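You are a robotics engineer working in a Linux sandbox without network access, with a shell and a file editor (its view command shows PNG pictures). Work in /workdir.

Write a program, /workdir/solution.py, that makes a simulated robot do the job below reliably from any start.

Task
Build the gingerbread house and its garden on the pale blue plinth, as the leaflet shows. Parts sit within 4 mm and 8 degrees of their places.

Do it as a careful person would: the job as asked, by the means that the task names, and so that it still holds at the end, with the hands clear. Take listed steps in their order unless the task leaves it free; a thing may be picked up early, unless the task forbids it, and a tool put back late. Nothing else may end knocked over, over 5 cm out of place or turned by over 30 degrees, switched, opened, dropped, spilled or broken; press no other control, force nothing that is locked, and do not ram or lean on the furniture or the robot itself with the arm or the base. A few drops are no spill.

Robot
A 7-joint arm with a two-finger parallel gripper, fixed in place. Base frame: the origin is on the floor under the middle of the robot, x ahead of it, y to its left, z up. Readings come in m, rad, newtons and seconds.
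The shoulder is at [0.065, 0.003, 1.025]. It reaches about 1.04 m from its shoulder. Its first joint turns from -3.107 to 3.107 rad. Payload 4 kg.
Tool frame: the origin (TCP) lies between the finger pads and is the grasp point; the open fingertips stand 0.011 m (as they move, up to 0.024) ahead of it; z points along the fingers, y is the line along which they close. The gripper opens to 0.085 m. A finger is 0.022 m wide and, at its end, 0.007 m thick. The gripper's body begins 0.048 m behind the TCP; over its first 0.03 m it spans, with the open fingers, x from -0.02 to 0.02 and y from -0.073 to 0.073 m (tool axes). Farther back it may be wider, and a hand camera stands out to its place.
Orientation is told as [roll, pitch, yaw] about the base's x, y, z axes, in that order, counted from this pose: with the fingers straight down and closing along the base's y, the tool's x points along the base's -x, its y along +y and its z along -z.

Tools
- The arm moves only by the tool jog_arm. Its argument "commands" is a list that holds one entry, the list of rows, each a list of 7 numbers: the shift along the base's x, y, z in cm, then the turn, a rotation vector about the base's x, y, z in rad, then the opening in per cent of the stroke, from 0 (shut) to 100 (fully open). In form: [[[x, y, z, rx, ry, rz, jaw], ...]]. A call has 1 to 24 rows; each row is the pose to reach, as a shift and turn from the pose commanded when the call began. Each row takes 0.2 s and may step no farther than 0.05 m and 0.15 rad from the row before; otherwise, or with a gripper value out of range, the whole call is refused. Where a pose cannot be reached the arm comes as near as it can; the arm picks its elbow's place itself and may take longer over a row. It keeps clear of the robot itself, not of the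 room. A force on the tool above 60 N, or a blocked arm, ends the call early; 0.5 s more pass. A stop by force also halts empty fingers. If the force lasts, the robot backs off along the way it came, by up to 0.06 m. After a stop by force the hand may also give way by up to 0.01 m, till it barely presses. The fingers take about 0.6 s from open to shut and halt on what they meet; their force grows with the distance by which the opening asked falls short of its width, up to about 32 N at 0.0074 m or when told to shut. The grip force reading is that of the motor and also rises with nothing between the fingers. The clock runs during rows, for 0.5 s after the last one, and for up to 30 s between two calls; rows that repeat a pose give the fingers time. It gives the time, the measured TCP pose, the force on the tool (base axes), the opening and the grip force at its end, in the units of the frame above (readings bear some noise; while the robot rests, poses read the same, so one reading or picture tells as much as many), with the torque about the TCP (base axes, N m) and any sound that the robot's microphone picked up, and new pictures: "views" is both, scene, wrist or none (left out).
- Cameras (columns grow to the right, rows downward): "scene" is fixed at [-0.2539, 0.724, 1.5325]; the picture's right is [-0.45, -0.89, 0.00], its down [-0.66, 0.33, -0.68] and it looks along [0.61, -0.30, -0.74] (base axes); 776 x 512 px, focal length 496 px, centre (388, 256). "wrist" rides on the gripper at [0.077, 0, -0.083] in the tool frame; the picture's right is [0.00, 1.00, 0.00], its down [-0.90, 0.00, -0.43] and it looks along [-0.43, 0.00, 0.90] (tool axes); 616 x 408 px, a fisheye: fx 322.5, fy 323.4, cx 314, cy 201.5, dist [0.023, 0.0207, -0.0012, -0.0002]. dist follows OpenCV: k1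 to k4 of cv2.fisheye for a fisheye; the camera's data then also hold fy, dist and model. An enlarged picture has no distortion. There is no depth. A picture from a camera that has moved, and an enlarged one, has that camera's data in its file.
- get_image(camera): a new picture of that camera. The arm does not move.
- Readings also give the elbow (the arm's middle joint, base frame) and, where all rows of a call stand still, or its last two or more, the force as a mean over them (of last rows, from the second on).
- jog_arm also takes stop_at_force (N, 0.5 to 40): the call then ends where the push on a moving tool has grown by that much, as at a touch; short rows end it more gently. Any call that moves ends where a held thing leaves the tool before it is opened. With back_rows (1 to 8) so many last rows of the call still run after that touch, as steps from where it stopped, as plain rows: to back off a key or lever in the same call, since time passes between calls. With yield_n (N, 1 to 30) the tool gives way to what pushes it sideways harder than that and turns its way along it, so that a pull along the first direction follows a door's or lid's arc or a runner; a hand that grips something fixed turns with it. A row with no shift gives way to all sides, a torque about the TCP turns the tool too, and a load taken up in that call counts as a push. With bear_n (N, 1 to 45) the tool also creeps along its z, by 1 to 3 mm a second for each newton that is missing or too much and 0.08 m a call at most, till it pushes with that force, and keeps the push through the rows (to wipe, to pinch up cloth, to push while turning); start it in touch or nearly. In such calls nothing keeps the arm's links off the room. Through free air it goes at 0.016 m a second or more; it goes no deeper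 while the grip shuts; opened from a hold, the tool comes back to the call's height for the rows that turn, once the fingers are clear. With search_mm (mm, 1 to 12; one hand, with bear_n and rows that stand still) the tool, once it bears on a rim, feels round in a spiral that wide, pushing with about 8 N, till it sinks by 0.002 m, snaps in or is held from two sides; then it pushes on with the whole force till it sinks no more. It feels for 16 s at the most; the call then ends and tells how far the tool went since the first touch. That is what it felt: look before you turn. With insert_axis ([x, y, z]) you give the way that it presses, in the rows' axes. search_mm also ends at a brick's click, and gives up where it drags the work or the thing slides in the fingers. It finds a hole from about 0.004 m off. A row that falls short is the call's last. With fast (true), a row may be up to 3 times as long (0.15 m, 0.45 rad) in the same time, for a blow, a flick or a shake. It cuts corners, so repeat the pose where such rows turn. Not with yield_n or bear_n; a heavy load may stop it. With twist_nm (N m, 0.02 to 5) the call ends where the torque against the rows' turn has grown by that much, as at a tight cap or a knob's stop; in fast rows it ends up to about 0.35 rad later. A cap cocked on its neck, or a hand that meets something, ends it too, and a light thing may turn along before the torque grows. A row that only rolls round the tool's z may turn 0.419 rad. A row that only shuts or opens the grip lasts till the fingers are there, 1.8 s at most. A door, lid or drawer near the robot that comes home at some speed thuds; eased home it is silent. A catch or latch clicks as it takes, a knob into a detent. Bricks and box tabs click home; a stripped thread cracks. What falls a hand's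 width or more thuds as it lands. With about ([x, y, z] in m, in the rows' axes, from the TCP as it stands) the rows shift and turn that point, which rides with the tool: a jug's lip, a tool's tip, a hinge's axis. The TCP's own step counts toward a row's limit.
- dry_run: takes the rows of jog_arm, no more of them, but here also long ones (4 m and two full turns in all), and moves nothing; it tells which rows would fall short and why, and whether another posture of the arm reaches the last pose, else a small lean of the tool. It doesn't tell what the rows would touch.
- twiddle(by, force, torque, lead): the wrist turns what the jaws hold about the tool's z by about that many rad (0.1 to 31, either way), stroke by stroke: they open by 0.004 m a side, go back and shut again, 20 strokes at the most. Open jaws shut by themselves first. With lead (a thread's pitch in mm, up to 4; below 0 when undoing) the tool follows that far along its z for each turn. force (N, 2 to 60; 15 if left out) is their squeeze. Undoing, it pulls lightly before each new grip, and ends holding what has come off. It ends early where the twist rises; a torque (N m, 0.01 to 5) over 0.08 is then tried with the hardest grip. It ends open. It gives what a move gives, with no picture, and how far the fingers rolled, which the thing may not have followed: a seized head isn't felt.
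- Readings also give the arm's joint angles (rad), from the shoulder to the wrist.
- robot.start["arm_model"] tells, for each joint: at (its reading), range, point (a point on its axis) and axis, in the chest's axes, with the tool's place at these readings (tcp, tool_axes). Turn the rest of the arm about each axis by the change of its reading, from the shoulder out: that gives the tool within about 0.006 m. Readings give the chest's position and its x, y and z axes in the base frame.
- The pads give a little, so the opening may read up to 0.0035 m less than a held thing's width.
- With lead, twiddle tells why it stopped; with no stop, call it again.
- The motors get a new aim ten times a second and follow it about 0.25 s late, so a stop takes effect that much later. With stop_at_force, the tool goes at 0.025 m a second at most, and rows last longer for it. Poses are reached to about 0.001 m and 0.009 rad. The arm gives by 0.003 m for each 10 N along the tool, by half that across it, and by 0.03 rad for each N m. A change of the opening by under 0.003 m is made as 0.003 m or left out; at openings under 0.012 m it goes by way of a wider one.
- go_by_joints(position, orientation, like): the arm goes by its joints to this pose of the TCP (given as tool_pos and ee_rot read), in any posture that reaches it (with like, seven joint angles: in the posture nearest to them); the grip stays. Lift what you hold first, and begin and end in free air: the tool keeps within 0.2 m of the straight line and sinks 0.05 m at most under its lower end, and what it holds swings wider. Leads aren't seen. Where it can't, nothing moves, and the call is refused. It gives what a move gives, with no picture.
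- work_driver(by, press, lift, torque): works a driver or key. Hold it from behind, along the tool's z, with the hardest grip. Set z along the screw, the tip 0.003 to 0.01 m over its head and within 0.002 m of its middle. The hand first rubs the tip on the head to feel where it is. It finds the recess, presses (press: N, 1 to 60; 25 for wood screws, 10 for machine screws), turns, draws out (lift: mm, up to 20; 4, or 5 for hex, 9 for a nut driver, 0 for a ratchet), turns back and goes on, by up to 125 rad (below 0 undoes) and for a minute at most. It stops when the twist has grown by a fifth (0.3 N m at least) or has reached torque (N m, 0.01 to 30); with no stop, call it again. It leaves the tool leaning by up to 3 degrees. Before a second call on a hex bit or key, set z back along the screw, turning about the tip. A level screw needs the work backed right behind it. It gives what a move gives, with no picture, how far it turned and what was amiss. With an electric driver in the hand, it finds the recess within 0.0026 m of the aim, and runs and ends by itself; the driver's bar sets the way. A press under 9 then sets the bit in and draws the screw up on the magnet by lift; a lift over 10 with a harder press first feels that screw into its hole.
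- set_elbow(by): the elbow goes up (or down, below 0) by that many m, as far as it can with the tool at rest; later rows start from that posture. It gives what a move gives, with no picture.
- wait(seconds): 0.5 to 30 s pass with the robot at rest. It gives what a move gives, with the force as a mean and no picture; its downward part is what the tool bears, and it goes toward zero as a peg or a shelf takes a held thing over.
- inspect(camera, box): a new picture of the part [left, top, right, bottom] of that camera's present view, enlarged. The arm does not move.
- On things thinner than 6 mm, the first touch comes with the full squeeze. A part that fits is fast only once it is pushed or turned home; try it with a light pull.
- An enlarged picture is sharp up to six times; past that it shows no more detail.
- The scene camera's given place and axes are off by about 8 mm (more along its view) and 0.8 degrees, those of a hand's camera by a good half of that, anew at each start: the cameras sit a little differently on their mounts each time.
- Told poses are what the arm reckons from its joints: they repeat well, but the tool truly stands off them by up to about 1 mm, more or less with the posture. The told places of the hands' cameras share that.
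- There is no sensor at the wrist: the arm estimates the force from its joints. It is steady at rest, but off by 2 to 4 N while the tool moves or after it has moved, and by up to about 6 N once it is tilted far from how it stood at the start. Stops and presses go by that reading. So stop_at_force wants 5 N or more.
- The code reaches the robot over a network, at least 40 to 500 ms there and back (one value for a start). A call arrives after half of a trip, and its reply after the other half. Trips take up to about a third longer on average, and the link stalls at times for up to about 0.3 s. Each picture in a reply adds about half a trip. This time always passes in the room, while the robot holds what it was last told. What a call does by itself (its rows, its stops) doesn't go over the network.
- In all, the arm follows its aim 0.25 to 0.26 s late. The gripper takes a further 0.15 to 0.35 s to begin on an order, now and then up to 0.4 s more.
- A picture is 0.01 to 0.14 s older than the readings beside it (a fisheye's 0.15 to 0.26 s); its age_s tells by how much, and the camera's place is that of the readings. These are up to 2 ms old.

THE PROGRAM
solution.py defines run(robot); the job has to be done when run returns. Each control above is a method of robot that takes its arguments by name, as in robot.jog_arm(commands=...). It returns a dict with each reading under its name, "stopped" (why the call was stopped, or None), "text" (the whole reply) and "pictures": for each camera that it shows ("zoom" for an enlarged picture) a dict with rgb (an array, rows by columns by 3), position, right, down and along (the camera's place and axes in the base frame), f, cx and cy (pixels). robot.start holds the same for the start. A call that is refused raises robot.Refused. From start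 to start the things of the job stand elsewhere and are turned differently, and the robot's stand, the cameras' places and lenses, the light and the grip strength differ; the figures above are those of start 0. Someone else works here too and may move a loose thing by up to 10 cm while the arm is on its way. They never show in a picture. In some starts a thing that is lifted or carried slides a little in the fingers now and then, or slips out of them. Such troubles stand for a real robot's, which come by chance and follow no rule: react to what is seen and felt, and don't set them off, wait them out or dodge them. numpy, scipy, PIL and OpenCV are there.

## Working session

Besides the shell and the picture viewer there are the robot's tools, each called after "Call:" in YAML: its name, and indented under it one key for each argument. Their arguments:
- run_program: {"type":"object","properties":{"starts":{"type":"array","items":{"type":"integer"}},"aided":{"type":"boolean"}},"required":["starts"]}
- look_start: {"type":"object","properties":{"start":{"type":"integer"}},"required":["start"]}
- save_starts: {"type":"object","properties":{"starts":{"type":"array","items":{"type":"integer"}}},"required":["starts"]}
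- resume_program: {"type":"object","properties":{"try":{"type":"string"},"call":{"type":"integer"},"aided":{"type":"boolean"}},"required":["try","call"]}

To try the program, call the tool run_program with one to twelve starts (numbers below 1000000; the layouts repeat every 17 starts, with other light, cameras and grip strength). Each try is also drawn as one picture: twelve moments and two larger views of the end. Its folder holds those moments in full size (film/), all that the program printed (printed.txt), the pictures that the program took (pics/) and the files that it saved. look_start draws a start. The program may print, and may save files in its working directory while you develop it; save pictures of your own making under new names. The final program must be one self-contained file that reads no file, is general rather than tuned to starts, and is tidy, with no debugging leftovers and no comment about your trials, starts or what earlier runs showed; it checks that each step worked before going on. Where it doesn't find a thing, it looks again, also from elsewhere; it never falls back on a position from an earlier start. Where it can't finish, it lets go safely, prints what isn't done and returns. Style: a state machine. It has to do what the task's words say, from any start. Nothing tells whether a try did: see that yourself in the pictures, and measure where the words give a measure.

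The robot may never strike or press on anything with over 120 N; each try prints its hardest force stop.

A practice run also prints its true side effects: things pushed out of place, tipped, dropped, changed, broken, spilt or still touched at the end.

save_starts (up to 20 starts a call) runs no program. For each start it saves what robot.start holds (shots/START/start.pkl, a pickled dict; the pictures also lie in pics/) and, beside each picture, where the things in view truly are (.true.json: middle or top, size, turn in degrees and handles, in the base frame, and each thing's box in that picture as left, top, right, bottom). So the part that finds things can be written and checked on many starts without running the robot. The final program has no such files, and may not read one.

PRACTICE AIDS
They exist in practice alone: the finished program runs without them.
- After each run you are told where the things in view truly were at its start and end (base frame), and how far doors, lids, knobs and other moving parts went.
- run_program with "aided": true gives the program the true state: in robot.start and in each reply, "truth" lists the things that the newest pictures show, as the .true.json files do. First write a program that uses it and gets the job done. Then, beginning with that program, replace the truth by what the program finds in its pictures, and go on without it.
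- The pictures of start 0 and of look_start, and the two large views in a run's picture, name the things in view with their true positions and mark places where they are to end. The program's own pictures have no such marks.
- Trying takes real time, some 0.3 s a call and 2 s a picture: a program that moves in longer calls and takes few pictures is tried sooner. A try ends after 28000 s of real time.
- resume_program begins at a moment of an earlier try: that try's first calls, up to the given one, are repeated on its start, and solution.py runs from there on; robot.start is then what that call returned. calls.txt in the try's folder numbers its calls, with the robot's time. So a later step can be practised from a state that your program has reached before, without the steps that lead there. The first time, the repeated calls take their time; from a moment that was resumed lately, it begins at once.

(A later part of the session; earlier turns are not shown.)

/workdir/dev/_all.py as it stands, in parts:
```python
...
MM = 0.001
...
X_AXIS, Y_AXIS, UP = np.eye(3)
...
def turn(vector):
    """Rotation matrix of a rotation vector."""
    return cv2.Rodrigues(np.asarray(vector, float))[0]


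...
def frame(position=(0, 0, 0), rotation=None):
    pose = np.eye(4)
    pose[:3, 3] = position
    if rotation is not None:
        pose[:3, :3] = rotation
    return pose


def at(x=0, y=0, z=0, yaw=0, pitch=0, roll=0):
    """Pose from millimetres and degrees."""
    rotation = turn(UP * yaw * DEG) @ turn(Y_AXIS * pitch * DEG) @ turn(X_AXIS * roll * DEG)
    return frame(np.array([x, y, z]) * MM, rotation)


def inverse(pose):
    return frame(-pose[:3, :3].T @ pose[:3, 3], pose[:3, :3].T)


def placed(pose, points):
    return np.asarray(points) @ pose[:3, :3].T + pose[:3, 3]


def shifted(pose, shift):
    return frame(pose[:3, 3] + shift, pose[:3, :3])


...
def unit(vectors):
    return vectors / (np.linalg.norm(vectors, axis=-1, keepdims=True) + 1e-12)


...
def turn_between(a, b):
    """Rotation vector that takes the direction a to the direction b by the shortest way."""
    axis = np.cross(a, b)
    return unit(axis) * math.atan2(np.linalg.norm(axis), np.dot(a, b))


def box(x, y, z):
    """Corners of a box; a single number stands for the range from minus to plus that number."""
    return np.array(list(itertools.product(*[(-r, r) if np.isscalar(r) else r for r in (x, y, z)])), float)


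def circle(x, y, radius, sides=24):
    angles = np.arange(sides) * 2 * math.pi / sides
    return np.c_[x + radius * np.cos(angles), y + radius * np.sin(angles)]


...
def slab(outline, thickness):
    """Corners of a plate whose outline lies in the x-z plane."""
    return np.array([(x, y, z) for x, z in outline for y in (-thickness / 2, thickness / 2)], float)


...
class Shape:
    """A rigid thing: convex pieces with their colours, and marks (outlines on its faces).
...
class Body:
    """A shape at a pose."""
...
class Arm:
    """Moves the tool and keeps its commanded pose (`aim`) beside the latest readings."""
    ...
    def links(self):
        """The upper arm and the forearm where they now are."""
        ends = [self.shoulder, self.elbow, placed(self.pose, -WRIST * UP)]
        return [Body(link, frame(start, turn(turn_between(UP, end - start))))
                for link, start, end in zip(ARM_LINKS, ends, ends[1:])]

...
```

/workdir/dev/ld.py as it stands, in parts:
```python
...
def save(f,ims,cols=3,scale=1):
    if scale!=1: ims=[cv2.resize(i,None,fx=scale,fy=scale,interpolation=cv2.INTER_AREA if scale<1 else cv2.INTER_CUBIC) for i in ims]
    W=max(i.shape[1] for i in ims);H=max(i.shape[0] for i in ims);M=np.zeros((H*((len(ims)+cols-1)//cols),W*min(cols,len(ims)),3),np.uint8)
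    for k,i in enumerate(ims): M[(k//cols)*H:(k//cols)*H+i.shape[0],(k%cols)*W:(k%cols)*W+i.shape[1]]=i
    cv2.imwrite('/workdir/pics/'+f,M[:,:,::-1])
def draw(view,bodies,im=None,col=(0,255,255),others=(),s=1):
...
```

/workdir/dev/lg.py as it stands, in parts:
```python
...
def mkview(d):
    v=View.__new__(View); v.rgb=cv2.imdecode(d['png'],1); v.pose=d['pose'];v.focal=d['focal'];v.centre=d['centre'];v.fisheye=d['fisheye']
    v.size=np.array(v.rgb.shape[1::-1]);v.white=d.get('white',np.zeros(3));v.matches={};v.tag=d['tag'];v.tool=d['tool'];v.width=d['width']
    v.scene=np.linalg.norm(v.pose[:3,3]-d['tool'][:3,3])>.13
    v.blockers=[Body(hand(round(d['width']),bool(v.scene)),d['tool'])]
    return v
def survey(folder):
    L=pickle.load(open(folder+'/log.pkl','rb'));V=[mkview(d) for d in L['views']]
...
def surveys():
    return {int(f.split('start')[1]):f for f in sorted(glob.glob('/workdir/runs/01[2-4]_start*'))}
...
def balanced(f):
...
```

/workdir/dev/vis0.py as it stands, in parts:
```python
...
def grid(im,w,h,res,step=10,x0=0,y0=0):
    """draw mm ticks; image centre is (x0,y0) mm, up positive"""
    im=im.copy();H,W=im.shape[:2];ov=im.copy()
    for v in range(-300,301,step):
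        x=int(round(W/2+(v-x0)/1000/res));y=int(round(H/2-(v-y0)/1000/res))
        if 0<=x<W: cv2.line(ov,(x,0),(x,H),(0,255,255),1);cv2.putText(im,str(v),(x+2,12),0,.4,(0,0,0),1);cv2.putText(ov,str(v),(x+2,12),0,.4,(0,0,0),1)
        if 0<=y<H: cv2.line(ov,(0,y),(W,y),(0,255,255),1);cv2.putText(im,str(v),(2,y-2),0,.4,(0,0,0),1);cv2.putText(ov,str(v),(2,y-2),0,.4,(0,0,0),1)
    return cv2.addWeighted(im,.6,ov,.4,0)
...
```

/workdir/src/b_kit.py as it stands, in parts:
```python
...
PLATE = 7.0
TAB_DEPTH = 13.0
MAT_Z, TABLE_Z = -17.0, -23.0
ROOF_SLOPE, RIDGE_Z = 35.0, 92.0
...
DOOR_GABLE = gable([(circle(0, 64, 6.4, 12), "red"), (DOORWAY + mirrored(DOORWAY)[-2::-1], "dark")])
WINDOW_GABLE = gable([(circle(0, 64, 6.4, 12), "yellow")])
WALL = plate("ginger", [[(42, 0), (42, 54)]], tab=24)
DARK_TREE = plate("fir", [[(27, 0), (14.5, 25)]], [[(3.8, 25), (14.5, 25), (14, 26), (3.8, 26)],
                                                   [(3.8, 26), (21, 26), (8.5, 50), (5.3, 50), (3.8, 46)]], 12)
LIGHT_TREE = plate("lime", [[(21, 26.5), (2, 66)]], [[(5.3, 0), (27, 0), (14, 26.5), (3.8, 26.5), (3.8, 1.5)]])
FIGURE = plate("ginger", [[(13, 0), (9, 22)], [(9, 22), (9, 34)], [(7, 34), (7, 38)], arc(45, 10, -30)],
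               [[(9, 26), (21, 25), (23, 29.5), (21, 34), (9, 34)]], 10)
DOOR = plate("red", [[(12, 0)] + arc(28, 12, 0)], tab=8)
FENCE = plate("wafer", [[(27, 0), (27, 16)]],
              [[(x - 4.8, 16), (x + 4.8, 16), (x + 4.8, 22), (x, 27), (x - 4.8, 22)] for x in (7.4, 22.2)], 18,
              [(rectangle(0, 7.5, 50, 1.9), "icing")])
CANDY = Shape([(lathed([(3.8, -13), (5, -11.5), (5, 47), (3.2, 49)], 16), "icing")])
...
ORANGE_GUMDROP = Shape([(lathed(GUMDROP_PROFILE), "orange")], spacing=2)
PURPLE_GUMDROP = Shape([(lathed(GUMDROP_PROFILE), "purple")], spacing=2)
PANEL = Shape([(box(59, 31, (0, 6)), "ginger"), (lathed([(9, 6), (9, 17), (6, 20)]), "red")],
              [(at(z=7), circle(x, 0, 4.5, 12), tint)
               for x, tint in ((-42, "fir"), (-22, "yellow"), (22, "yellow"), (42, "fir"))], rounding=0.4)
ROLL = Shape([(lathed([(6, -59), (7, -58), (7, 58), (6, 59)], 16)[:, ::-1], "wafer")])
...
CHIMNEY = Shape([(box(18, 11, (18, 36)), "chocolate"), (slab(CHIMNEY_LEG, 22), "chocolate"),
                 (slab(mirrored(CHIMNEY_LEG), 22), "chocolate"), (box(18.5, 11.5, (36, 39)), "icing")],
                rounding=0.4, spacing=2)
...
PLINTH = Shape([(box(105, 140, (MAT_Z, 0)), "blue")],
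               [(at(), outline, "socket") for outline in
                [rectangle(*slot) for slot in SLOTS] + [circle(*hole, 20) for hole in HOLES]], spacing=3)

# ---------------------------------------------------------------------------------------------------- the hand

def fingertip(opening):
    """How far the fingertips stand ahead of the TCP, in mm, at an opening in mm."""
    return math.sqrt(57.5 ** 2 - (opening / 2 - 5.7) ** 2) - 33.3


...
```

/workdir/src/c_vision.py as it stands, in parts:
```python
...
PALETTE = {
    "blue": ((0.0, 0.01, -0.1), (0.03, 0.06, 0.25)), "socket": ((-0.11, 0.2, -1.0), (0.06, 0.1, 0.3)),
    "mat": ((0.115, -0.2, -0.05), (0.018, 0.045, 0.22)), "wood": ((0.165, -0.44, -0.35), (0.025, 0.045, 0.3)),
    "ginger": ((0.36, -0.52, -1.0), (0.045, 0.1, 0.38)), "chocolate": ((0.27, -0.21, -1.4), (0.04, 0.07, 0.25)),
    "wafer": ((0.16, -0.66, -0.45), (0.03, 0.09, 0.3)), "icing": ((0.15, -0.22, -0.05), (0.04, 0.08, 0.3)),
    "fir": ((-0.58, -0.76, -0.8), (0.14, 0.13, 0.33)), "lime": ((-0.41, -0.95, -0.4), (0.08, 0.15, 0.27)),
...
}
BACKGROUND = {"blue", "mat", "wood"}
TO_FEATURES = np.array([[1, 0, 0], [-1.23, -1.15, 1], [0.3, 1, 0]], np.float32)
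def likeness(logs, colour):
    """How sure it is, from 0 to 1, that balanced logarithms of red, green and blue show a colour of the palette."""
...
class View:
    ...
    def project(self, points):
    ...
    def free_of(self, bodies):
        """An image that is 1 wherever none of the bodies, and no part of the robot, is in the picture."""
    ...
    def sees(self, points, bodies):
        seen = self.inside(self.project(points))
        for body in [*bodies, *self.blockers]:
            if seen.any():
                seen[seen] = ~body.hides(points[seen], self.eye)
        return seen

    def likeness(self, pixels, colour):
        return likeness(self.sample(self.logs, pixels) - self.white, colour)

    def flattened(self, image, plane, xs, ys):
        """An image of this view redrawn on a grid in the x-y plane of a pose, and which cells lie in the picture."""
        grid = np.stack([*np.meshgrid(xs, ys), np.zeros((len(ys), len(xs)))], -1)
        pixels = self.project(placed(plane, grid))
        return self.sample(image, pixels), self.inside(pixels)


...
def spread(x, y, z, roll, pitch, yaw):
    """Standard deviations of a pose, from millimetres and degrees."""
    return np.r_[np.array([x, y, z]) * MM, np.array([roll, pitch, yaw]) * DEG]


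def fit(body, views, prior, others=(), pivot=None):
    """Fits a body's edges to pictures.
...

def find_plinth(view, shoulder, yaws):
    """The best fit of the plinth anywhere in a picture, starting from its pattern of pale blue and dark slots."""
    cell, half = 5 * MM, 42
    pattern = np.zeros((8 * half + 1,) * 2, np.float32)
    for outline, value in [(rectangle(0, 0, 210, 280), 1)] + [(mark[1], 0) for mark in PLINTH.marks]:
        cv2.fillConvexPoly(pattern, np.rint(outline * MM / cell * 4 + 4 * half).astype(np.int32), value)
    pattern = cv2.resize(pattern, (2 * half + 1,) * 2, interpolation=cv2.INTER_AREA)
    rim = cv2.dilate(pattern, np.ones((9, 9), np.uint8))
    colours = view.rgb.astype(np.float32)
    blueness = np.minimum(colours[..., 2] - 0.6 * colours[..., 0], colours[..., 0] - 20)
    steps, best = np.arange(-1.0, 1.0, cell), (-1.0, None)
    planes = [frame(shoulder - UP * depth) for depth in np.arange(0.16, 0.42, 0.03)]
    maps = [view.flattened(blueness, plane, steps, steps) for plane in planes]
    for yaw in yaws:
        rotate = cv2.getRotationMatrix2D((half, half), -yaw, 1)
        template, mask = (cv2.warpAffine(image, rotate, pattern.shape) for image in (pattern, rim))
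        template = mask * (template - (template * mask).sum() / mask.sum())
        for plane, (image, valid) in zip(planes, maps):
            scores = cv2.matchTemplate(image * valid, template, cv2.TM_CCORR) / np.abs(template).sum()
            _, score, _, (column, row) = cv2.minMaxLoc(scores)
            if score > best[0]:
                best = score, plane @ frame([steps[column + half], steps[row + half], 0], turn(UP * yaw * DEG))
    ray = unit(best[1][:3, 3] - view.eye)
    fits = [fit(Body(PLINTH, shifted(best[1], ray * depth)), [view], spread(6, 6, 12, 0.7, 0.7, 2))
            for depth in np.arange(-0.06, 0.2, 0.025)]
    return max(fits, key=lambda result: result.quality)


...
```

View /workdir/pics/m.png

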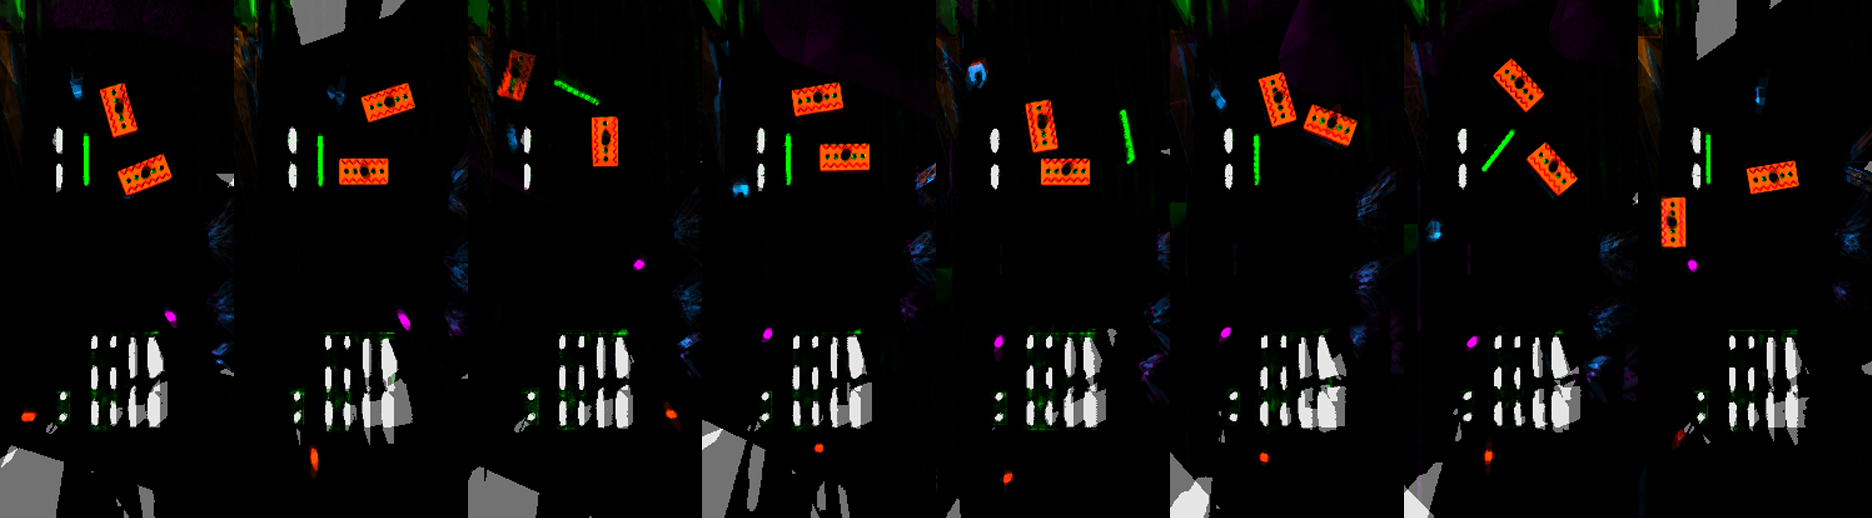

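```bash
cd /workdir; cat > src/f_parts.py <<'E'


# ---------------------------------------------------------------------------------------------------- the parts

Grasp = collections.namedtuple("Grasp", "pose width squeeze cost")
Kind = collections.namedtuple("Kind", "shape colour grasps twins rests entry")


def grasps(width, squeeze, heights, leans=(0,), across=0, offsets=(0,), cost=0.0):
    """Ways to hold a part that is `width` mm wide, with the jaws driven to `squeeze` mm.

    The fingertips reach down to one of the heights, best the first, and the tool leans in the plane of its pads.
    """
    return [Grasp(at(yaw=across) @ at(x=offset, z=height, pitch=lean) @ at(yaw=side, roll=180)
                  @ at(z=-fingertip(width)), width, squeeze,
                  cost + (lean / 30) ** 2 + abs(height - heights[0]) / 5 + abs(offset) / 25)
            for height, lean, offset, side in itertools.product(
                heights, {sign * lean for lean in leans for sign in (1, -1)}, offsets, (0, 180))]


def spins(count):
    return [at(yaw=360 * k / count) for k in range(count)]


def plate_kind(shape, colour, heights, twins=1, entry=TAB_DEPTH):
    """Plates break in a hard grip, so the jaws only just close on them."""
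    return Kind(shape, colour, grasps(PLATE, 6.3, heights, (0, 12, 22, 32, 42)), spins(twins), [at(roll=90)], entry)


def gumdrop_kind(shape, colour):
    holds = grasps(18, 16, (14,), (0, 12)) + grasps(18, 16, (16,), (22,)) + grasps(18, 16, (10.5,), (35, 48, 56))
    return Kind(shape, colour, holds, spins(24), [at(), at(pitch=90)], GUMDROP_DEPTH)


GUMDROP_DEPTH = 13.0
WALLS, DARK_TREES = plate_kind(WALL, "ginger", (29,), 2), plate_kind(DARK_TREE, "fir", (26, 30))
LIGHT_TREES, FENCES = plate_kind(LIGHT_TREE, "lime", (51.5, 54), 2, 50), plate_kind(FENCE, "wafer", (6, 10))
CANDIES = Kind(CANDY, "icing", grasps(10, 8.5, (24,), (0, 15, 30, 48)), spins(24), [at(pitch=90)], TAB_DEPTH)
PANELS = Kind(PANEL, "ginger", [grasp for across in (0, 45, 90, 135) for grasp in grasps(18, 16, (7.5,), across=across)],
              spins(2), [at()], 4)
ROLLS = Kind(ROLL, "wafer", grasps(12, 10.5, (-3.5,), (0, 12), offsets=(0, 10, -10, 20, -20, 30, -30)), spins(2), [at()], 4)
CHIMNEYS = Kind(CHIMNEY, "chocolate", grasps(22, 20.7, (20.5, 24), (0, 15, 45))
                + grasps(36, 34.7, (20.5, 16), (0, 15, 45), 90, cost=0.3), spins(2),
                [at(), at(roll=90), at(pitch=90), at(roll=180)], 19)


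class Part:
    """One part of the house: where the kit offers it and where it belongs, in the kit's frame, and where it is."""

    def __init__(self, name, kind, goal, home=None):
        self.name, self.kind, self.shape, self.goal, self.home = name, kind, kind.shape, goal, home
        self.pose, self.done = None, False

    @property
    def body(self):
        return Body(self.shape, self.pose)


def parts_in_order():
    """The parts in the order of the leaflet's steps."""
    def racked(x, y):
        return at(x, y, -1, -90)

    def roof(side):
        return at(30, 0, RIDGE_Z, roll=-side * ROOF_SLOPE) @ at(y=side * 33.8)

    return [
        Part("door gable", plate_kind(DOOR_GABLE, "ginger", (63,)), at(-16, 0, 0, -90), racked(55, 235)),
        Part("window gable", plate_kind(WINDOW_GABLE, "ginger", (63,)), at(76, 0, 0, -90), racked(100, 235)),
        Part("right wall", WALLS, at(30, -46.5), racked(55, 360)),
        Part("left wall", WALLS, at(30, 46.5), racked(100, 360)),
        Part("left roof panel", PANELS, roof(1)),
        Part("right roof panel", PANELS, roof(-1)),
        Part("ridge roll", ROLLS, at(30, 0, 99)),
        Part("chimney", CHIMNEYS, at(62, 0, 89, 90)),
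        Part("right dark tree half", DARK_TREES, at(40, -106, 0, -90), racked(10, 285)),
        Part("left dark tree half", DARK_TREES, at(40, 106, 0, -90), racked(10, 370)),
        Part("left light tree half", LIGHT_TREES, at(40, 106), at(-120, -200, MAT_Z, -90)),
        Part("right light tree half", LIGHT_TREES, at(40, -106), at(-120, -285, MAT_Z, -90)),
        Part("door", plate_kind(DOOR, "red", (16, 20), 2), at(-40, -18), racked(10, 200)),
        Part("figure", plate_kind(FIGURE, "ginger", (28, 33)), at(-40, 75, 0, -90), racked(-35, 200)),
        Part("orange gumdrop", gumdrop_kind(ORANGE_GUMDROP, "orange"), at(-42, -70, -GUMDROP_DEPTH)),
        Part("purple gumdrop", gumdrop_kind(PURPLE_GUMDROP, "purple"), at(-42, -108, -GUMDROP_DEPTH)),
        Part("right candy stick", CANDIES, at(-86, -30), racked(-110, 330)),
        Part("left candy stick", CANDIES, at(-86, 30), racked(-110, 380)),
        Part("right fence", FENCES, at(-86, -75, 0, -90), racked(-35, 285)),
        Part("left fence", FENCES, at(-86, 75, 0, -90), racked(-35, 370))]


# The table, the mat, the rack, the candy sticks' stand, the light trees' stands and the roll's cradle.
FIXTURES = [Shape([(corners, "wood") for corners in pieces]) for pieces in (
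    [box((-400, 500), 900, (-60, TABLE_Z))], [box((-170, 130), 420, (TABLE_Z, MAT_Z))],
    [box((-55, 120), (165, 410), (MAT_Z, -1))], [box((-130, -90), (310, 400), (MAT_Z, -1))],
    [box(x, y, (MAT_Z, z)) + [-120, place, 0] for place in (-200, -285) for x, y, z in ((12, 3.5, 8), (10, 21, -11))],
    [box(2.5, 2.5, (MAT_Z, -12)) + [x, y, 0] for x in (-65, -45) for y in (-195, -275)])]


class Bench:
    """What is known of the kit on the table."""

    def __init__(self, kit):
        self.kit, self.parts = kit, parts_in_order()
        self.plinth = Body(PLINTH, kit)
        self.fixtures = [self.plinth] + [Body(shape, kit) for shape in FIXTURES]
        for part in self.parts:
            part.pose = None if part.home is None else kit @ part.home

    def point(self, x, y, z):
        return placed(self.kit, np.array([x, y, z]) * MM)

    def part_bodies(self, but=None):
        return [part.body for part in self.parts if part is not but and part.pose is not None]

    def bodies(self, but=None):
        return self.fixtures + self.part_bodies(but)

    def leaflet(self, behind=()):
        """The space that is left to the leaflet, which leans back behind the mat and behind the given points."""
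        foot = max([130, *(placed(inverse(self.kit), point)[0] / MM + 12 for point in behind)])
        return Body(LEAFLET_SPACE, self.kit @ at(foot, 0, TABLE_Z))

    def ground(self, point):
        """The point on the plinth, the rack, the mat or the table that lies under or over a point."""
        x, y, _ = placed(inverse(self.kit), point)
        shapes = [body.shape for body in self.fixtures[:5]]
        top = max([TABLE_Z * MM] + [shape.high[2] for shape in shapes
                                    if (shape.low[:2] < (x, y)).all() and (shape.high[:2] > (x, y)).all()])
        return placed(self.kit, [x, y, top])

    def sightings(self, part, views, around=None, count=4):
        """The places where the pictures best agree on a patch of the part's colour, over the table or near a point."""
        cell, others = 4 * MM, self.part_bodies(part)
        xs, ys = np.arange(-0.25, 0.28, cell), np.arange(-0.64, 0.64, cell)
        if around is not None:
            xs, ys = (np.arange(-0.16, 0.16, cell) + middle for middle in placed(inverse(self.kit), around)[:2])
        plane, votes, voters = self.kit @ at(z=-7), 0.0, 0.5
        for view in views:
            logs, inside = view.flattened(view.logs, plane, xs, ys)
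            free = inside * view.flattened(view.free_of(others), plane, xs, ys)[0]
            votes, voters = votes + free * likeness(logs - view.white, part.kind.colour), voters + free
        size = np.sort(part.shape.high - part.shape.low)
        chart = cv2.GaussianBlur(votes / voters, (0, 0), 0.25 * math.sqrt(size[1] * size[2]) / cell)
        for _ in range(count):
            _, strength, _, (column, row) = cv2.minMaxLoc(chart)
            if strength > 0.06:
                yield self.ground(placed(plane, [xs[column], ys[row], 0]))
            cv2.circle(chart, (column, row), int(part.shape.radius / cell) + 3, 0, -1)

    def resting_fit(self, part, views, place):
        """The best fit of the part at rest near a place, in any of the ways that it can lie, and its merit."""
        others, shape = self.bodies(part), part.shape
        views = [view for view in views if view.sees(place[None] + 10 * MM * UP, others)[0]]
        views = sorted(views, key=lambda view: np.linalg.norm(view.eye - place) / view.focal[0])[:5]
        steps = np.linspace(-1, 1, 5) * max(7 * MM, 0.2 * shape.radius)
        shifts = np.array(list(itertools.product(steps, steps, [0])))
        best = 0.0, None
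        for rest in part.kind.rests if views else ():
            middle, lowest = placed(rest, shape.middle), placed(rest, shape.corners)[:, 2].min()
            poses = [frame(place) @ spin @ frame([-middle[0], -middle[1], -lowest]) @ rest for spin in spins(24)]
            scores = np.array([agreement(Body(shape, pose), views, (), shifts) for pose in poses])
            for spin in np.argsort(-scores.max(1))[:3]:
                start = Body(shape, shifted(poses[spin], shifts[scores[spin].argmax()]))
                result = self.refit(start, views, others, 3.5)
                merit = result.quality * agreement(Body(shape, result.pose), views, others)[0]
                if merit > best[0]:
                    best = merit, result.pose
        return best

    @staticmethod
    def refit(body, views, others, mm):
        """Fits a part that rests on the table, and may lie so many mm from where it is thought to be."""
        prior = spread(mm, mm, min(mm, 2), 3.5, 3.5, 2 * mm)
        result = fit(body, views, prior, others, frame(body.middle))
        return result._replace(pose=levelled(body.shape, result.pose))

    def locate(self, part, views, around=None):
        """Finds a part in the pictures; tells whether it did."""
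        merit, pose = max([(0.0, None)] + [self.resting_fit(part, views, place)
                                           for place in self.sightings(part, views, around)], key=lambda pair: pair[0])
        part.pose = pose if merit > 0.2 else None
        return part.pose is not None
E
cat >> src/b_kit.py <<'E'
E
python - <<'E'
s=open('/workdir/src/b_kit.py').read()
s=s.replace('''

# ---------------------------------------------------------------------------------------------------- the hand''','''LEAFLET_SPACE = Shape([(slab([(0, 0), (170, 290), (300, 290), (300, 0)], 900), "paper")])


def levelled(shape, pose):
    """For a round part that lies on its side, the equivalent pose whose y axis is level."""
    axis = 0 if shape is ROLL else 2
    if shape not in (ROLL, CANDY, ORANGE_GUMDROP, PURPLE_GUMDROP) or abs(pose[2, axis]) > 0.7:
        return pose
    level = unit(np.cross(UP, pose[:3, axis]))
    return frame(pose[:3, 3], turn(turn_between(pose[:3, 1], level)) @ pose[:3, :3])


# ---------------------------------------------------------------------------------------------------- the hand''')
open('/workdir/src/b_kit.py','w').write(s)
s=open('/workdir/src/c_vision.py').read()
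s=s.replace('''def find_plinth''','''def agreement(body, views, others, shifts=np.zeros((1, 3))):
    """The share of a body's visible skin that has the right colour in the pictures, for each of some shifts."""
    points, normals, colours = (column[::len(column) // 150 + 1] for column in body.shape.skin)
    points, normals = placed(body.pose, points), normals @ body.pose[:3, :3].T
    right, total = np.zeros(len(shifts)), 1.0
    for view in views:
        facing = (unit(view.eye - points) * normals).sum(1)
        seen = facing > 0.3
        seen[seen] = view.sees(points[seen], [body, *others])
        for colour in set(colours[seen]) & set(PALETTE):
            rows = seen & (colours == colour)
            right += view.likeness(view.project(points[rows] + shifts[:, None]), colour) @ facing[rows]
            total += facing[rows].sum()
    return right / total


def find_plinth''')
open('/workdir/src/c_vision.py','w').write(s)
E
cd dev; cat > t14.py <<'E'
from lg import *
import time
ims=[]
for s,f in surveys().items():
    if s in (19,22): continue
    kit,V,B=balanced(f);t=time.time();b=Bench(kit);line=''
    for p in b.parts:
        if p.home is None:
            r=[b.resting_fit(p,V,pl) for pl in b.sightings(p,V)]
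            r.sort(key=lambda x:-x[0]);p.pose=r[0][1]
            q=inverse(kit)@p.pose;m=placed(q,p.shape.middle)*1000
            line+=f"\n   {p.name[:12]:12} {[round(float(x[0]),2) for x in r]} {m.round(1)} tilt {math.degrees(math.acos(min(1,q[2,2]))):.0f}"
            v=min([v for v in V if v.sees(p.body.middle[None],b.bodies(p))[0]],key=lambda v:np.linalg.norm(v.eye-p.body.middle)/v.focal[0])
            im=draw(v,[p.body],s=3,col=(0,0,255));u=((v.project(p.body.middle)+.5)*3).astype(int);h=int(v.focal[0]*3*max(.03,p.shape.radius*1.1)/np.linalg.norm(v.eye-p.body.middle))
            ims.append(cv2.resize(cv2.getRectSubPix(im,(2*h,2*h),tuple(map(float,u))),(160,160),interpolation=cv2.INTER_AREA))
    print(s,round(time.time()-t),line)
save('m.png',ims,12)
E
python t14.py
```

```text
0 18 
   left roof pa [0.58, 0.52, 0.11, 0.1] [  86.2 -202.7   -5.4] tilt 2
   right roof p [0.52, 0.17, 0.1, 0.03] [  23.7 -359.3   -6.6] tilt 2
   ridge roll   [0.58, 0.37, 0.12, 0.07] [ -54.6 -236.2  -10.2] tilt 1
   chimney      [0.33, 0.09, 0.09, 0.08] [ -79.1 -417.3    0.7] tilt 9
   orange gumdr [0.61, 0.1, 0.02, 0.01] [-195.5  380.   -13.1] tilt 83
   purple gumdr [0.77, 0.01, 0.01, 0.01] [148.4 138.5  -7.1] tilt 1
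1 19 
   left roof pa [0.57, 0.55, 0.14, 0.1] [  50.5 -210.2   -6.5] tilt 0
   right roof p [0.55, 0.14, 0.1, 0.02] [ 109.3 -376.    -7.2] tilt 0
   ridge roll   [0.47, 0.35, 0.31, 0.15] [ -54.2 -242.5   -9.6] tilt 0
   chimney      [0.24, 0.11, 0.1, 0.08] [ -15.3 -393.2    2.4] tilt 1
   orange gumdr [0.69, 0.68, 0.67, 0.01] [-68.3 477.1  -6.9] tilt 1
   purple gumdr [0.78, 0.61, 0.11, 0.07] [146.9 145.9  -7.1] tilt 2
20 17 
   left roof pa [0.56, 0.2, 0.14, 0.03] [  68.  -282.4   -6.4] tilt 1
   right roof p [0.2, 0.05, 0.03, 0.03] [-146.3 -442.7   -6.7] tilt 5
   ridge roll   [0.42, 0.16, 0.08, 0.03] [  -0.9 -397.2   -9.2] tilt 0
   chimney      [0.19, 0.13, 0.12, 0.1] [270.5 194.8  -4.6] tilt 5
   orange gumdr [0.75, 0.35, 0.14, 0.01] [227.7 373.   -8.3] tilt 1
   purple gumdr [0.75, 0.03, 0.02, 0.02] [149.6  13.1  -7.2] tilt 1
21 18 
   left roof pa [0.58, 0.57, 0.13, 0.12] [  81.4 -245.6   -6.2] tilt 1
   right roof p [0.57, 0.13, 0.03, 0.03] [  15.4 -384.7   -6.2] tilt 2
   ridge roll   [0.43, 0.35, 0.11, 0.05] [ -54.6 -254.1   -9.8] tilt 1
   chimney      [0.37, 0.14, 0.13, 0.07] [-169.7 -169.7    0.5] tilt 10
   orange gumdr [0.66, 0.11, 0.02, 0.01] [ 19.8 454.7  -7.9] tilt 1
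   purple gumdr [0.8, 0.08, 0.03, 0.01] [-103.3  180.    -0.5] tilt 1
23 16 
   left roof pa [0.57, 0.52, 0.21, 0.16] [  49.9 -210.5   -6. ] tilt 1
   right roof p [0.52, 0.16, 0.04, 0.03] [  -7.3 -320.3   -5.9] tilt 1
   ridge roll   [0.39, 0.11, 0.1, 0.08] [ 198.2 -298.2  -15.8] tilt 0
   chimney      [0.38, 0.11, 0.08, 0.05] [-162.  -447.2  -10.3] tilt 90
   orange gumdr [0.67, 0.23, 0.02, 0.02] [-89.  525.7  -8.3] tilt 1
   purple gumdr [0.79, 0.79, 0.09, 0.08] [-110.   200.1   -0.8] tilt 1
24 18 
   left roof pa [0.55, 0.49, 0.18, 0.12] [  -2.6 -383.7   -6.6] tilt 1
   right roof p [0.49, 0.12, 0.03, 0.01] [ 124.8 -323.5   -6.9] tilt 2
   ridge roll   [0.37, 0.3, 0.1, 0.02] [ -54.6 -253.4   -9.3] tilt 0
   chimney      [0.28, 0.12, 0.1, 0.08] [-145.9 -384.6    3.8] tilt 2
   orange gumdr [0.65, 0.03, 0.02, 0.01] [-34.9 476.5  -7.9] tilt 0
   purple gumdr [0.81, 0.07, 0.04, 0.03] [-127.2  177.1   -0.8] tilt 2
25 17 
   left roof pa [0.6, 0.56, 0.15, 0.13] [  94.5 -217.    -6.1] tilt 1
   right roof p [0.56, 0.15, 0.03, 0.02] [  14.7 -418.5   -6.4] tilt 1
   ridge roll   [0.65, 0.23, 0.07, 0.02] [ -35.7 -258.1   -9. ] tilt 0
   chimney      [0.42, 0.15, 0.13, 0.1] [-188.3  -70.2   -2.4] tilt 0
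   orange gumdr [0.61, 0.14, 0.11, 0.02] [-58.  473.1  -8. ] tilt 1
   purple gumdr [0.79, 0.05, 0.05, 0.02] [-97.3 200.3  -0.5] tilt 2
27 16 
   left roof pa [0.61, 0.57, 0.15, 0.13] [-179.   -88.2   -7.5] tilt 9
   right roof p [0.57, 0.16, 0.13, 0.04] [  62.4 -196.1   -6.2] tilt 0
   ridge roll   [0.36, 0.33, 0.26, 0.13] [ -92.4 -258.    -9.5] tilt 0
   chimney      [0.31, 0.11, 0.11, 0.05] [  32.6 -394.2    2.9] tilt 1
   orange gumdr [0.2, 0.05, 0.04, 0.03] [-155.7  418.1   -7.1] tilt 0
   purple gumdr [0.81, 0.05, 0.03, 0.02] [-130.2   14.    -0.7] tilt 0
```

View /workdir/pics/m.png

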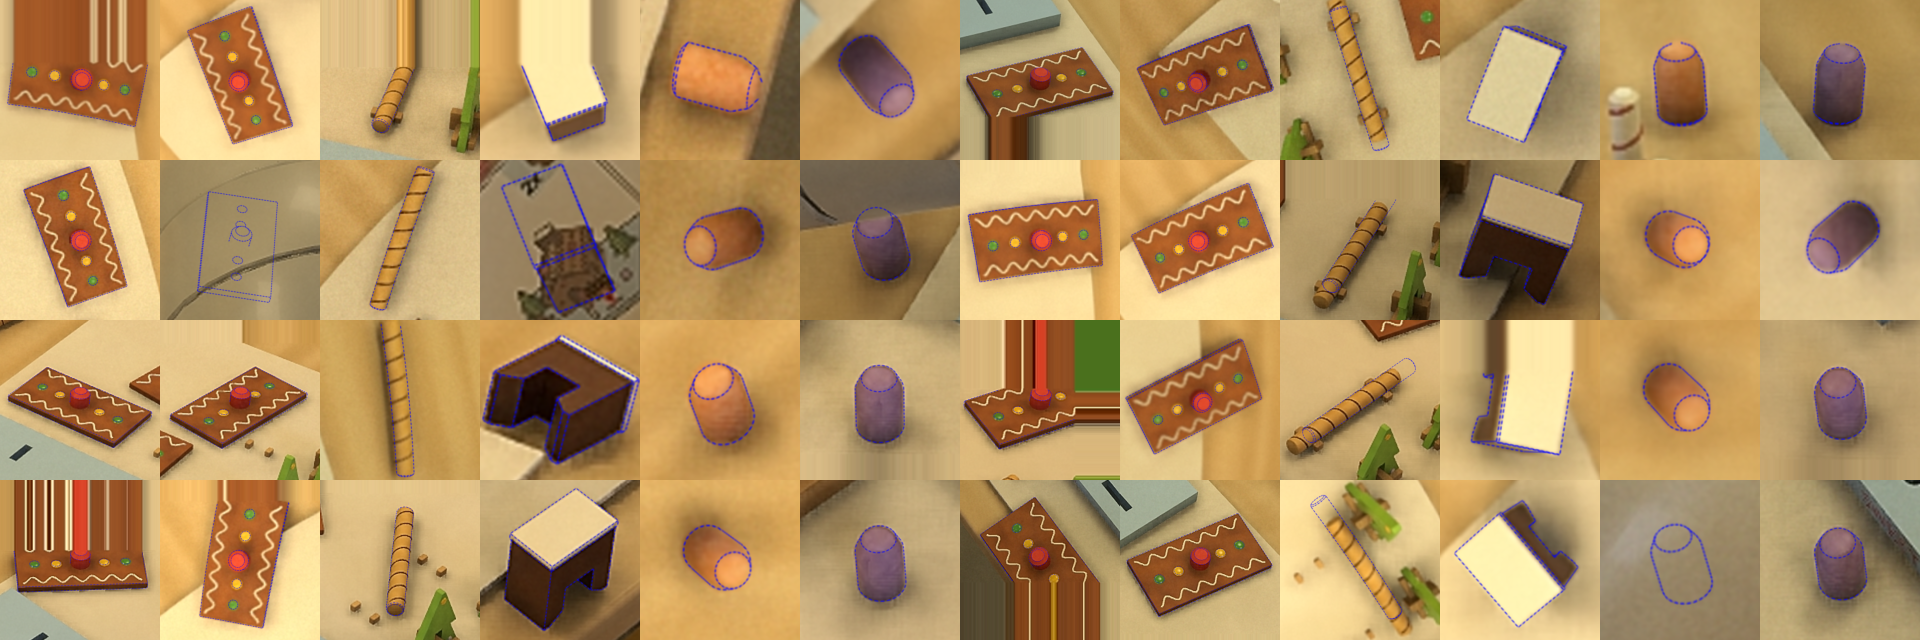

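```bash
cd /workdir; python - <<'E'
s=open('/workdir/src/c_vision.py').read()
s=s.replace('''    "mat": ((0.115, -0.2, -0.05), (0.018, 0.045, 0.22)), "wood": ((0.165, -0.44, -0.35), (0.025, 0.045, 0.3)),
''','''    "wood": ((0.165, -0.44, -0.35), (0.025, 0.045, 0.3)),
''').replace('{"blue", "mat", "wood"}','{"blue", "wood"}')
a=s.index('def agreement'); b=s.index('def find_plinth')
s=s[:a]+'''def agreement(body, views, others, shifts=np.zeros((1, 3))):
    """How well, from 0 to 1, a body's visible skin has the right colours in the pictures, for each of some shifts."""
    points, normals, colours = (column[::len(column) // 150 + 1] for column in body.shape.skin)
    points, normals = placed(body.pose, points), normals @ body.pose[:3, :3].T
    right, total = collections.defaultdict(float), collections.defaultdict(float)
    for view in views:
        facing = (unit(view.eye - points) * normals).sum(1)
        seen = facing > 0.3
        seen[seen] = view.sees(points[seen], [body, *others])
        for colour in set(colours[seen]) & set(PALETTE):
            rows = seen & (colours == colour)
            right[colour] += view.likeness(view.project(points[rows] + shifts[:, None]), colour) @ facing[rows]
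            total[colour] += facing[rows].sum()
    if not total:
        return np.zeros(len(shifts))
    return np.exp(sum(total[c] * np.log(right[c] / total[c] + 0.01) for c in total) / sum(total.values()))


'''+s[b:]
open('/workdir/src/c_vision.py','w').write(s)
s=open('/workdir/src/f_parts.py').read()
a=s.index('        size = np.sort(part'); b=s.index('    def resting_fit')
s=s[:a]+'''        size, grid = np.sort(part.shape.high - part.shape.low), np.stack(np.meshgrid(xs, ys), -1)
        chart = cv2.GaussianBlur(votes / voters, (0, 0), 0.25 * size[1] / cell)
        for _ in range(count):
            strength, place = chart.max(), grid.reshape(-1, 2)[chart.argmax()]
            if strength < 0.06:
                return
            for _ in range(6):
                patch = np.linalg.norm(grid - place, axis=2) < part.shape.radius + 2 * cell
                place = np.average(grid[patch], 0, np.maximum(chart[patch] - 0.4 * strength, 1e-9))
            chart[patch | (chart == strength)] = 0
            yield self.ground(placed(plane, [*place, 0]))

'''+s[b:]
s=s.replace("around=None, count=4","around=None, count=5")
open('/workdir/src/f_parts.py','w').write(s)
s=open('/workdir/dev/lg.py').read()
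s=s.replace("    return v\ndef survey(","""    if v.scene:
        a=Arm.__new__(Arm);a.shoulder=np.array([.06,0,1.025]);a.elbow=d['elbow'];a.pose=d['tool'];v.blockers+=a.links()
    return v
def survey(""").replace("d.get('white',np.zeros(3))","d.get('white')")
open('/workdir/dev/lg.py','w').write(s)
E
cd dev; python t14.py | grep -v -e "left roof" -e purple
```

```text
0 20 
   right roof p [0.52, 0.09, 0.02, 0.01, 0.01] [  23.6 -359.3   -6.7] tilt 2
   ridge roll   [0.62, 0.22, 0.06, 0.02, 0.02] [ -54.6 -235.2  -10. ] tilt 0
   chimney      [0.63, 0.13, 0.1, 0.1, 0.08] [ -79.  -417.1    0.4] tilt 9
   orange gumdr [0.62, 0.26, 0.02, 0.02, 0.01] [-195.5  379.8  -13. ] tilt 83
1 21 
   right roof p [0.58, 0.06, 0.02, 0.01, 0.01] [ 109.1 -375.9   -7.6] tilt 1
   ridge roll   [0.58, 0.28, 0.04, 0.02, 0.0] [ -54.3 -235.1   -9.7] tilt 0
   chimney      [0.62, 0.11, 0.1, 0.08, 0.07] [ -15.3 -393.2    2.7] tilt 0
   orange gumdr [0.71, 0.69, 0.67, 0.02, 0.01] [-68.2 477.   -6.8] tilt 1
20 20 
   right roof p [0.48, 0.08, 0.02, 0.01, 0.0] [-146.4 -442.9   -7.1] tilt 4
   ridge roll   [0.45, 0.29, 0.11, 0.04, 0.04] [  -0.8 -397.2   -9.9] tilt 0
   chimney      [0.65, 0.23, 0.13, 0.11, 0.08] [-156.3 -293.1    4. ] tilt 0
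   orange gumdr [0.75, 0.37, 0.15, 0.05, 0.03] [227.5 373.   -8.1] tilt 1
21 18 
   right roof p [0.58, 0.06, 0.01, 0.01, 0.01] [  15.6 -384.8   -6.3] tilt 2
   ridge roll   [0.58, 0.21, 0.07, 0.06, 0.01] [ -54.6 -235.4   -9.8] tilt 0
   chimney      [0.72, 0.16, 0.13, 0.12, 0.08] [-169.9 -169.8    0.3] tilt 9
   orange gumdr [0.67, 0.07, 0.02, 0.02, 0.0] [ 19.7 454.6  -7.7] tilt 1
23 16 
   right roof p [0.54, 0.06, 0.03, 0.01, 0.01] [  -7.4 -320.4   -5.9] tilt 1
   ridge roll   [0.4, 0.29, 0.06, 0.06, 0.05] [ 198.2 -298.2  -15.4] tilt 0
   chimney      [0.44, 0.2, 0.13, 0.09, 0.09] [-162.4 -448.2  -10. ] tilt 88
   orange gumdr [0.68, 0.41, 0.19, 0.02, 0.02] [-88.8 525.7  -8.4] tilt 2
24 20 
   right roof p [0.48, 0.16, 0.05, 0.02, 0.0] [ 124.9 -323.5   -7. ] tilt 2
   ridge roll   [0.51, 0.22, 0.07, 0.02, 0.02] [ -54.6 -235.4   -9.5] tilt 0
   chimney      [0.57, 0.13, 0.11, 0.09, 0.05] [-145.7 -384.6    4.1] tilt 2
   orange gumdr [0.66, 0.03, 0.02, 0.01, 0.0] [-34.9 476.5  -7.7] tilt 0
25 18 
   right roof p [0.59, 0.27, 0.03, 0.01, 0.01] [  14.7 -418.5   -6.5] tilt 1
   ridge roll   [0.68, 0.19, 0.06, 0.04, 0.01] [ -35.6 -258.1   -9.1] tilt 0
   chimney      [0.63, 0.17, 0.13, 0.12, 0.11] [-188.3  -70.2   -2.3] tilt 0
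   orange gumdr [0.64, 0.12, 0.03, 0.02, 0.02] [-58.1 473.   -8. ] tilt 1
27 20 
   right roof p [0.58, 0.08, 0.05, 0.01, 0.01] [  62.3 -196.1   -6.3] tilt 0
   ridge roll   [0.55, 0.24, 0.1, 0.03, 0.03] [ -92.4 -237.9   -9.6] tilt 0
   chimney      [0.64, 0.15, 0.11, 0.1, 0.07] [  32.7 -394.2    2.7] tilt 1
   orange gumdr [0.54, 0.09, 0.04, 0.03, 0.01] [-155.3  417.7   -6.7] tilt 1
```

```bash
cd /workdir/dev; cat > t15.py <<'E'
from lg import *
ims=[]
for s,pp in ((25,None),(0,None)):
    kit,V,B=balanced(surveys()[s]);b=Bench(kit);p=b.parts[6];b.locate(p,V)
    vs=sorted([v for v in V if v.sees(p.body.middle[None],b.bodies(p))[0] and v.inside(v.project(placed(p.pose,ROLL.corners))).all()],key=lambda v:np.linalg.norm(v.eye-p.body.middle)/v.focal[0])[:2]
    for v in vs:
        im=draw(v,[p.body],s=5,col=(0,0,255));u=((v.project(p.body.middle)+.5)*5).astype(int);h=int(v.focal[0]*5*.065/np.linalg.norm(v.eye-p.body.middle))
        ims.append(cv2.resize(cv2.getRectSubPix(im,(2*h,2*h),tuple(map(float,u))),(480,480),interpolation=cv2.INTER_AREA))
save('m.png',ims,4)
E
python t15.py
```

```text
(no output)
```

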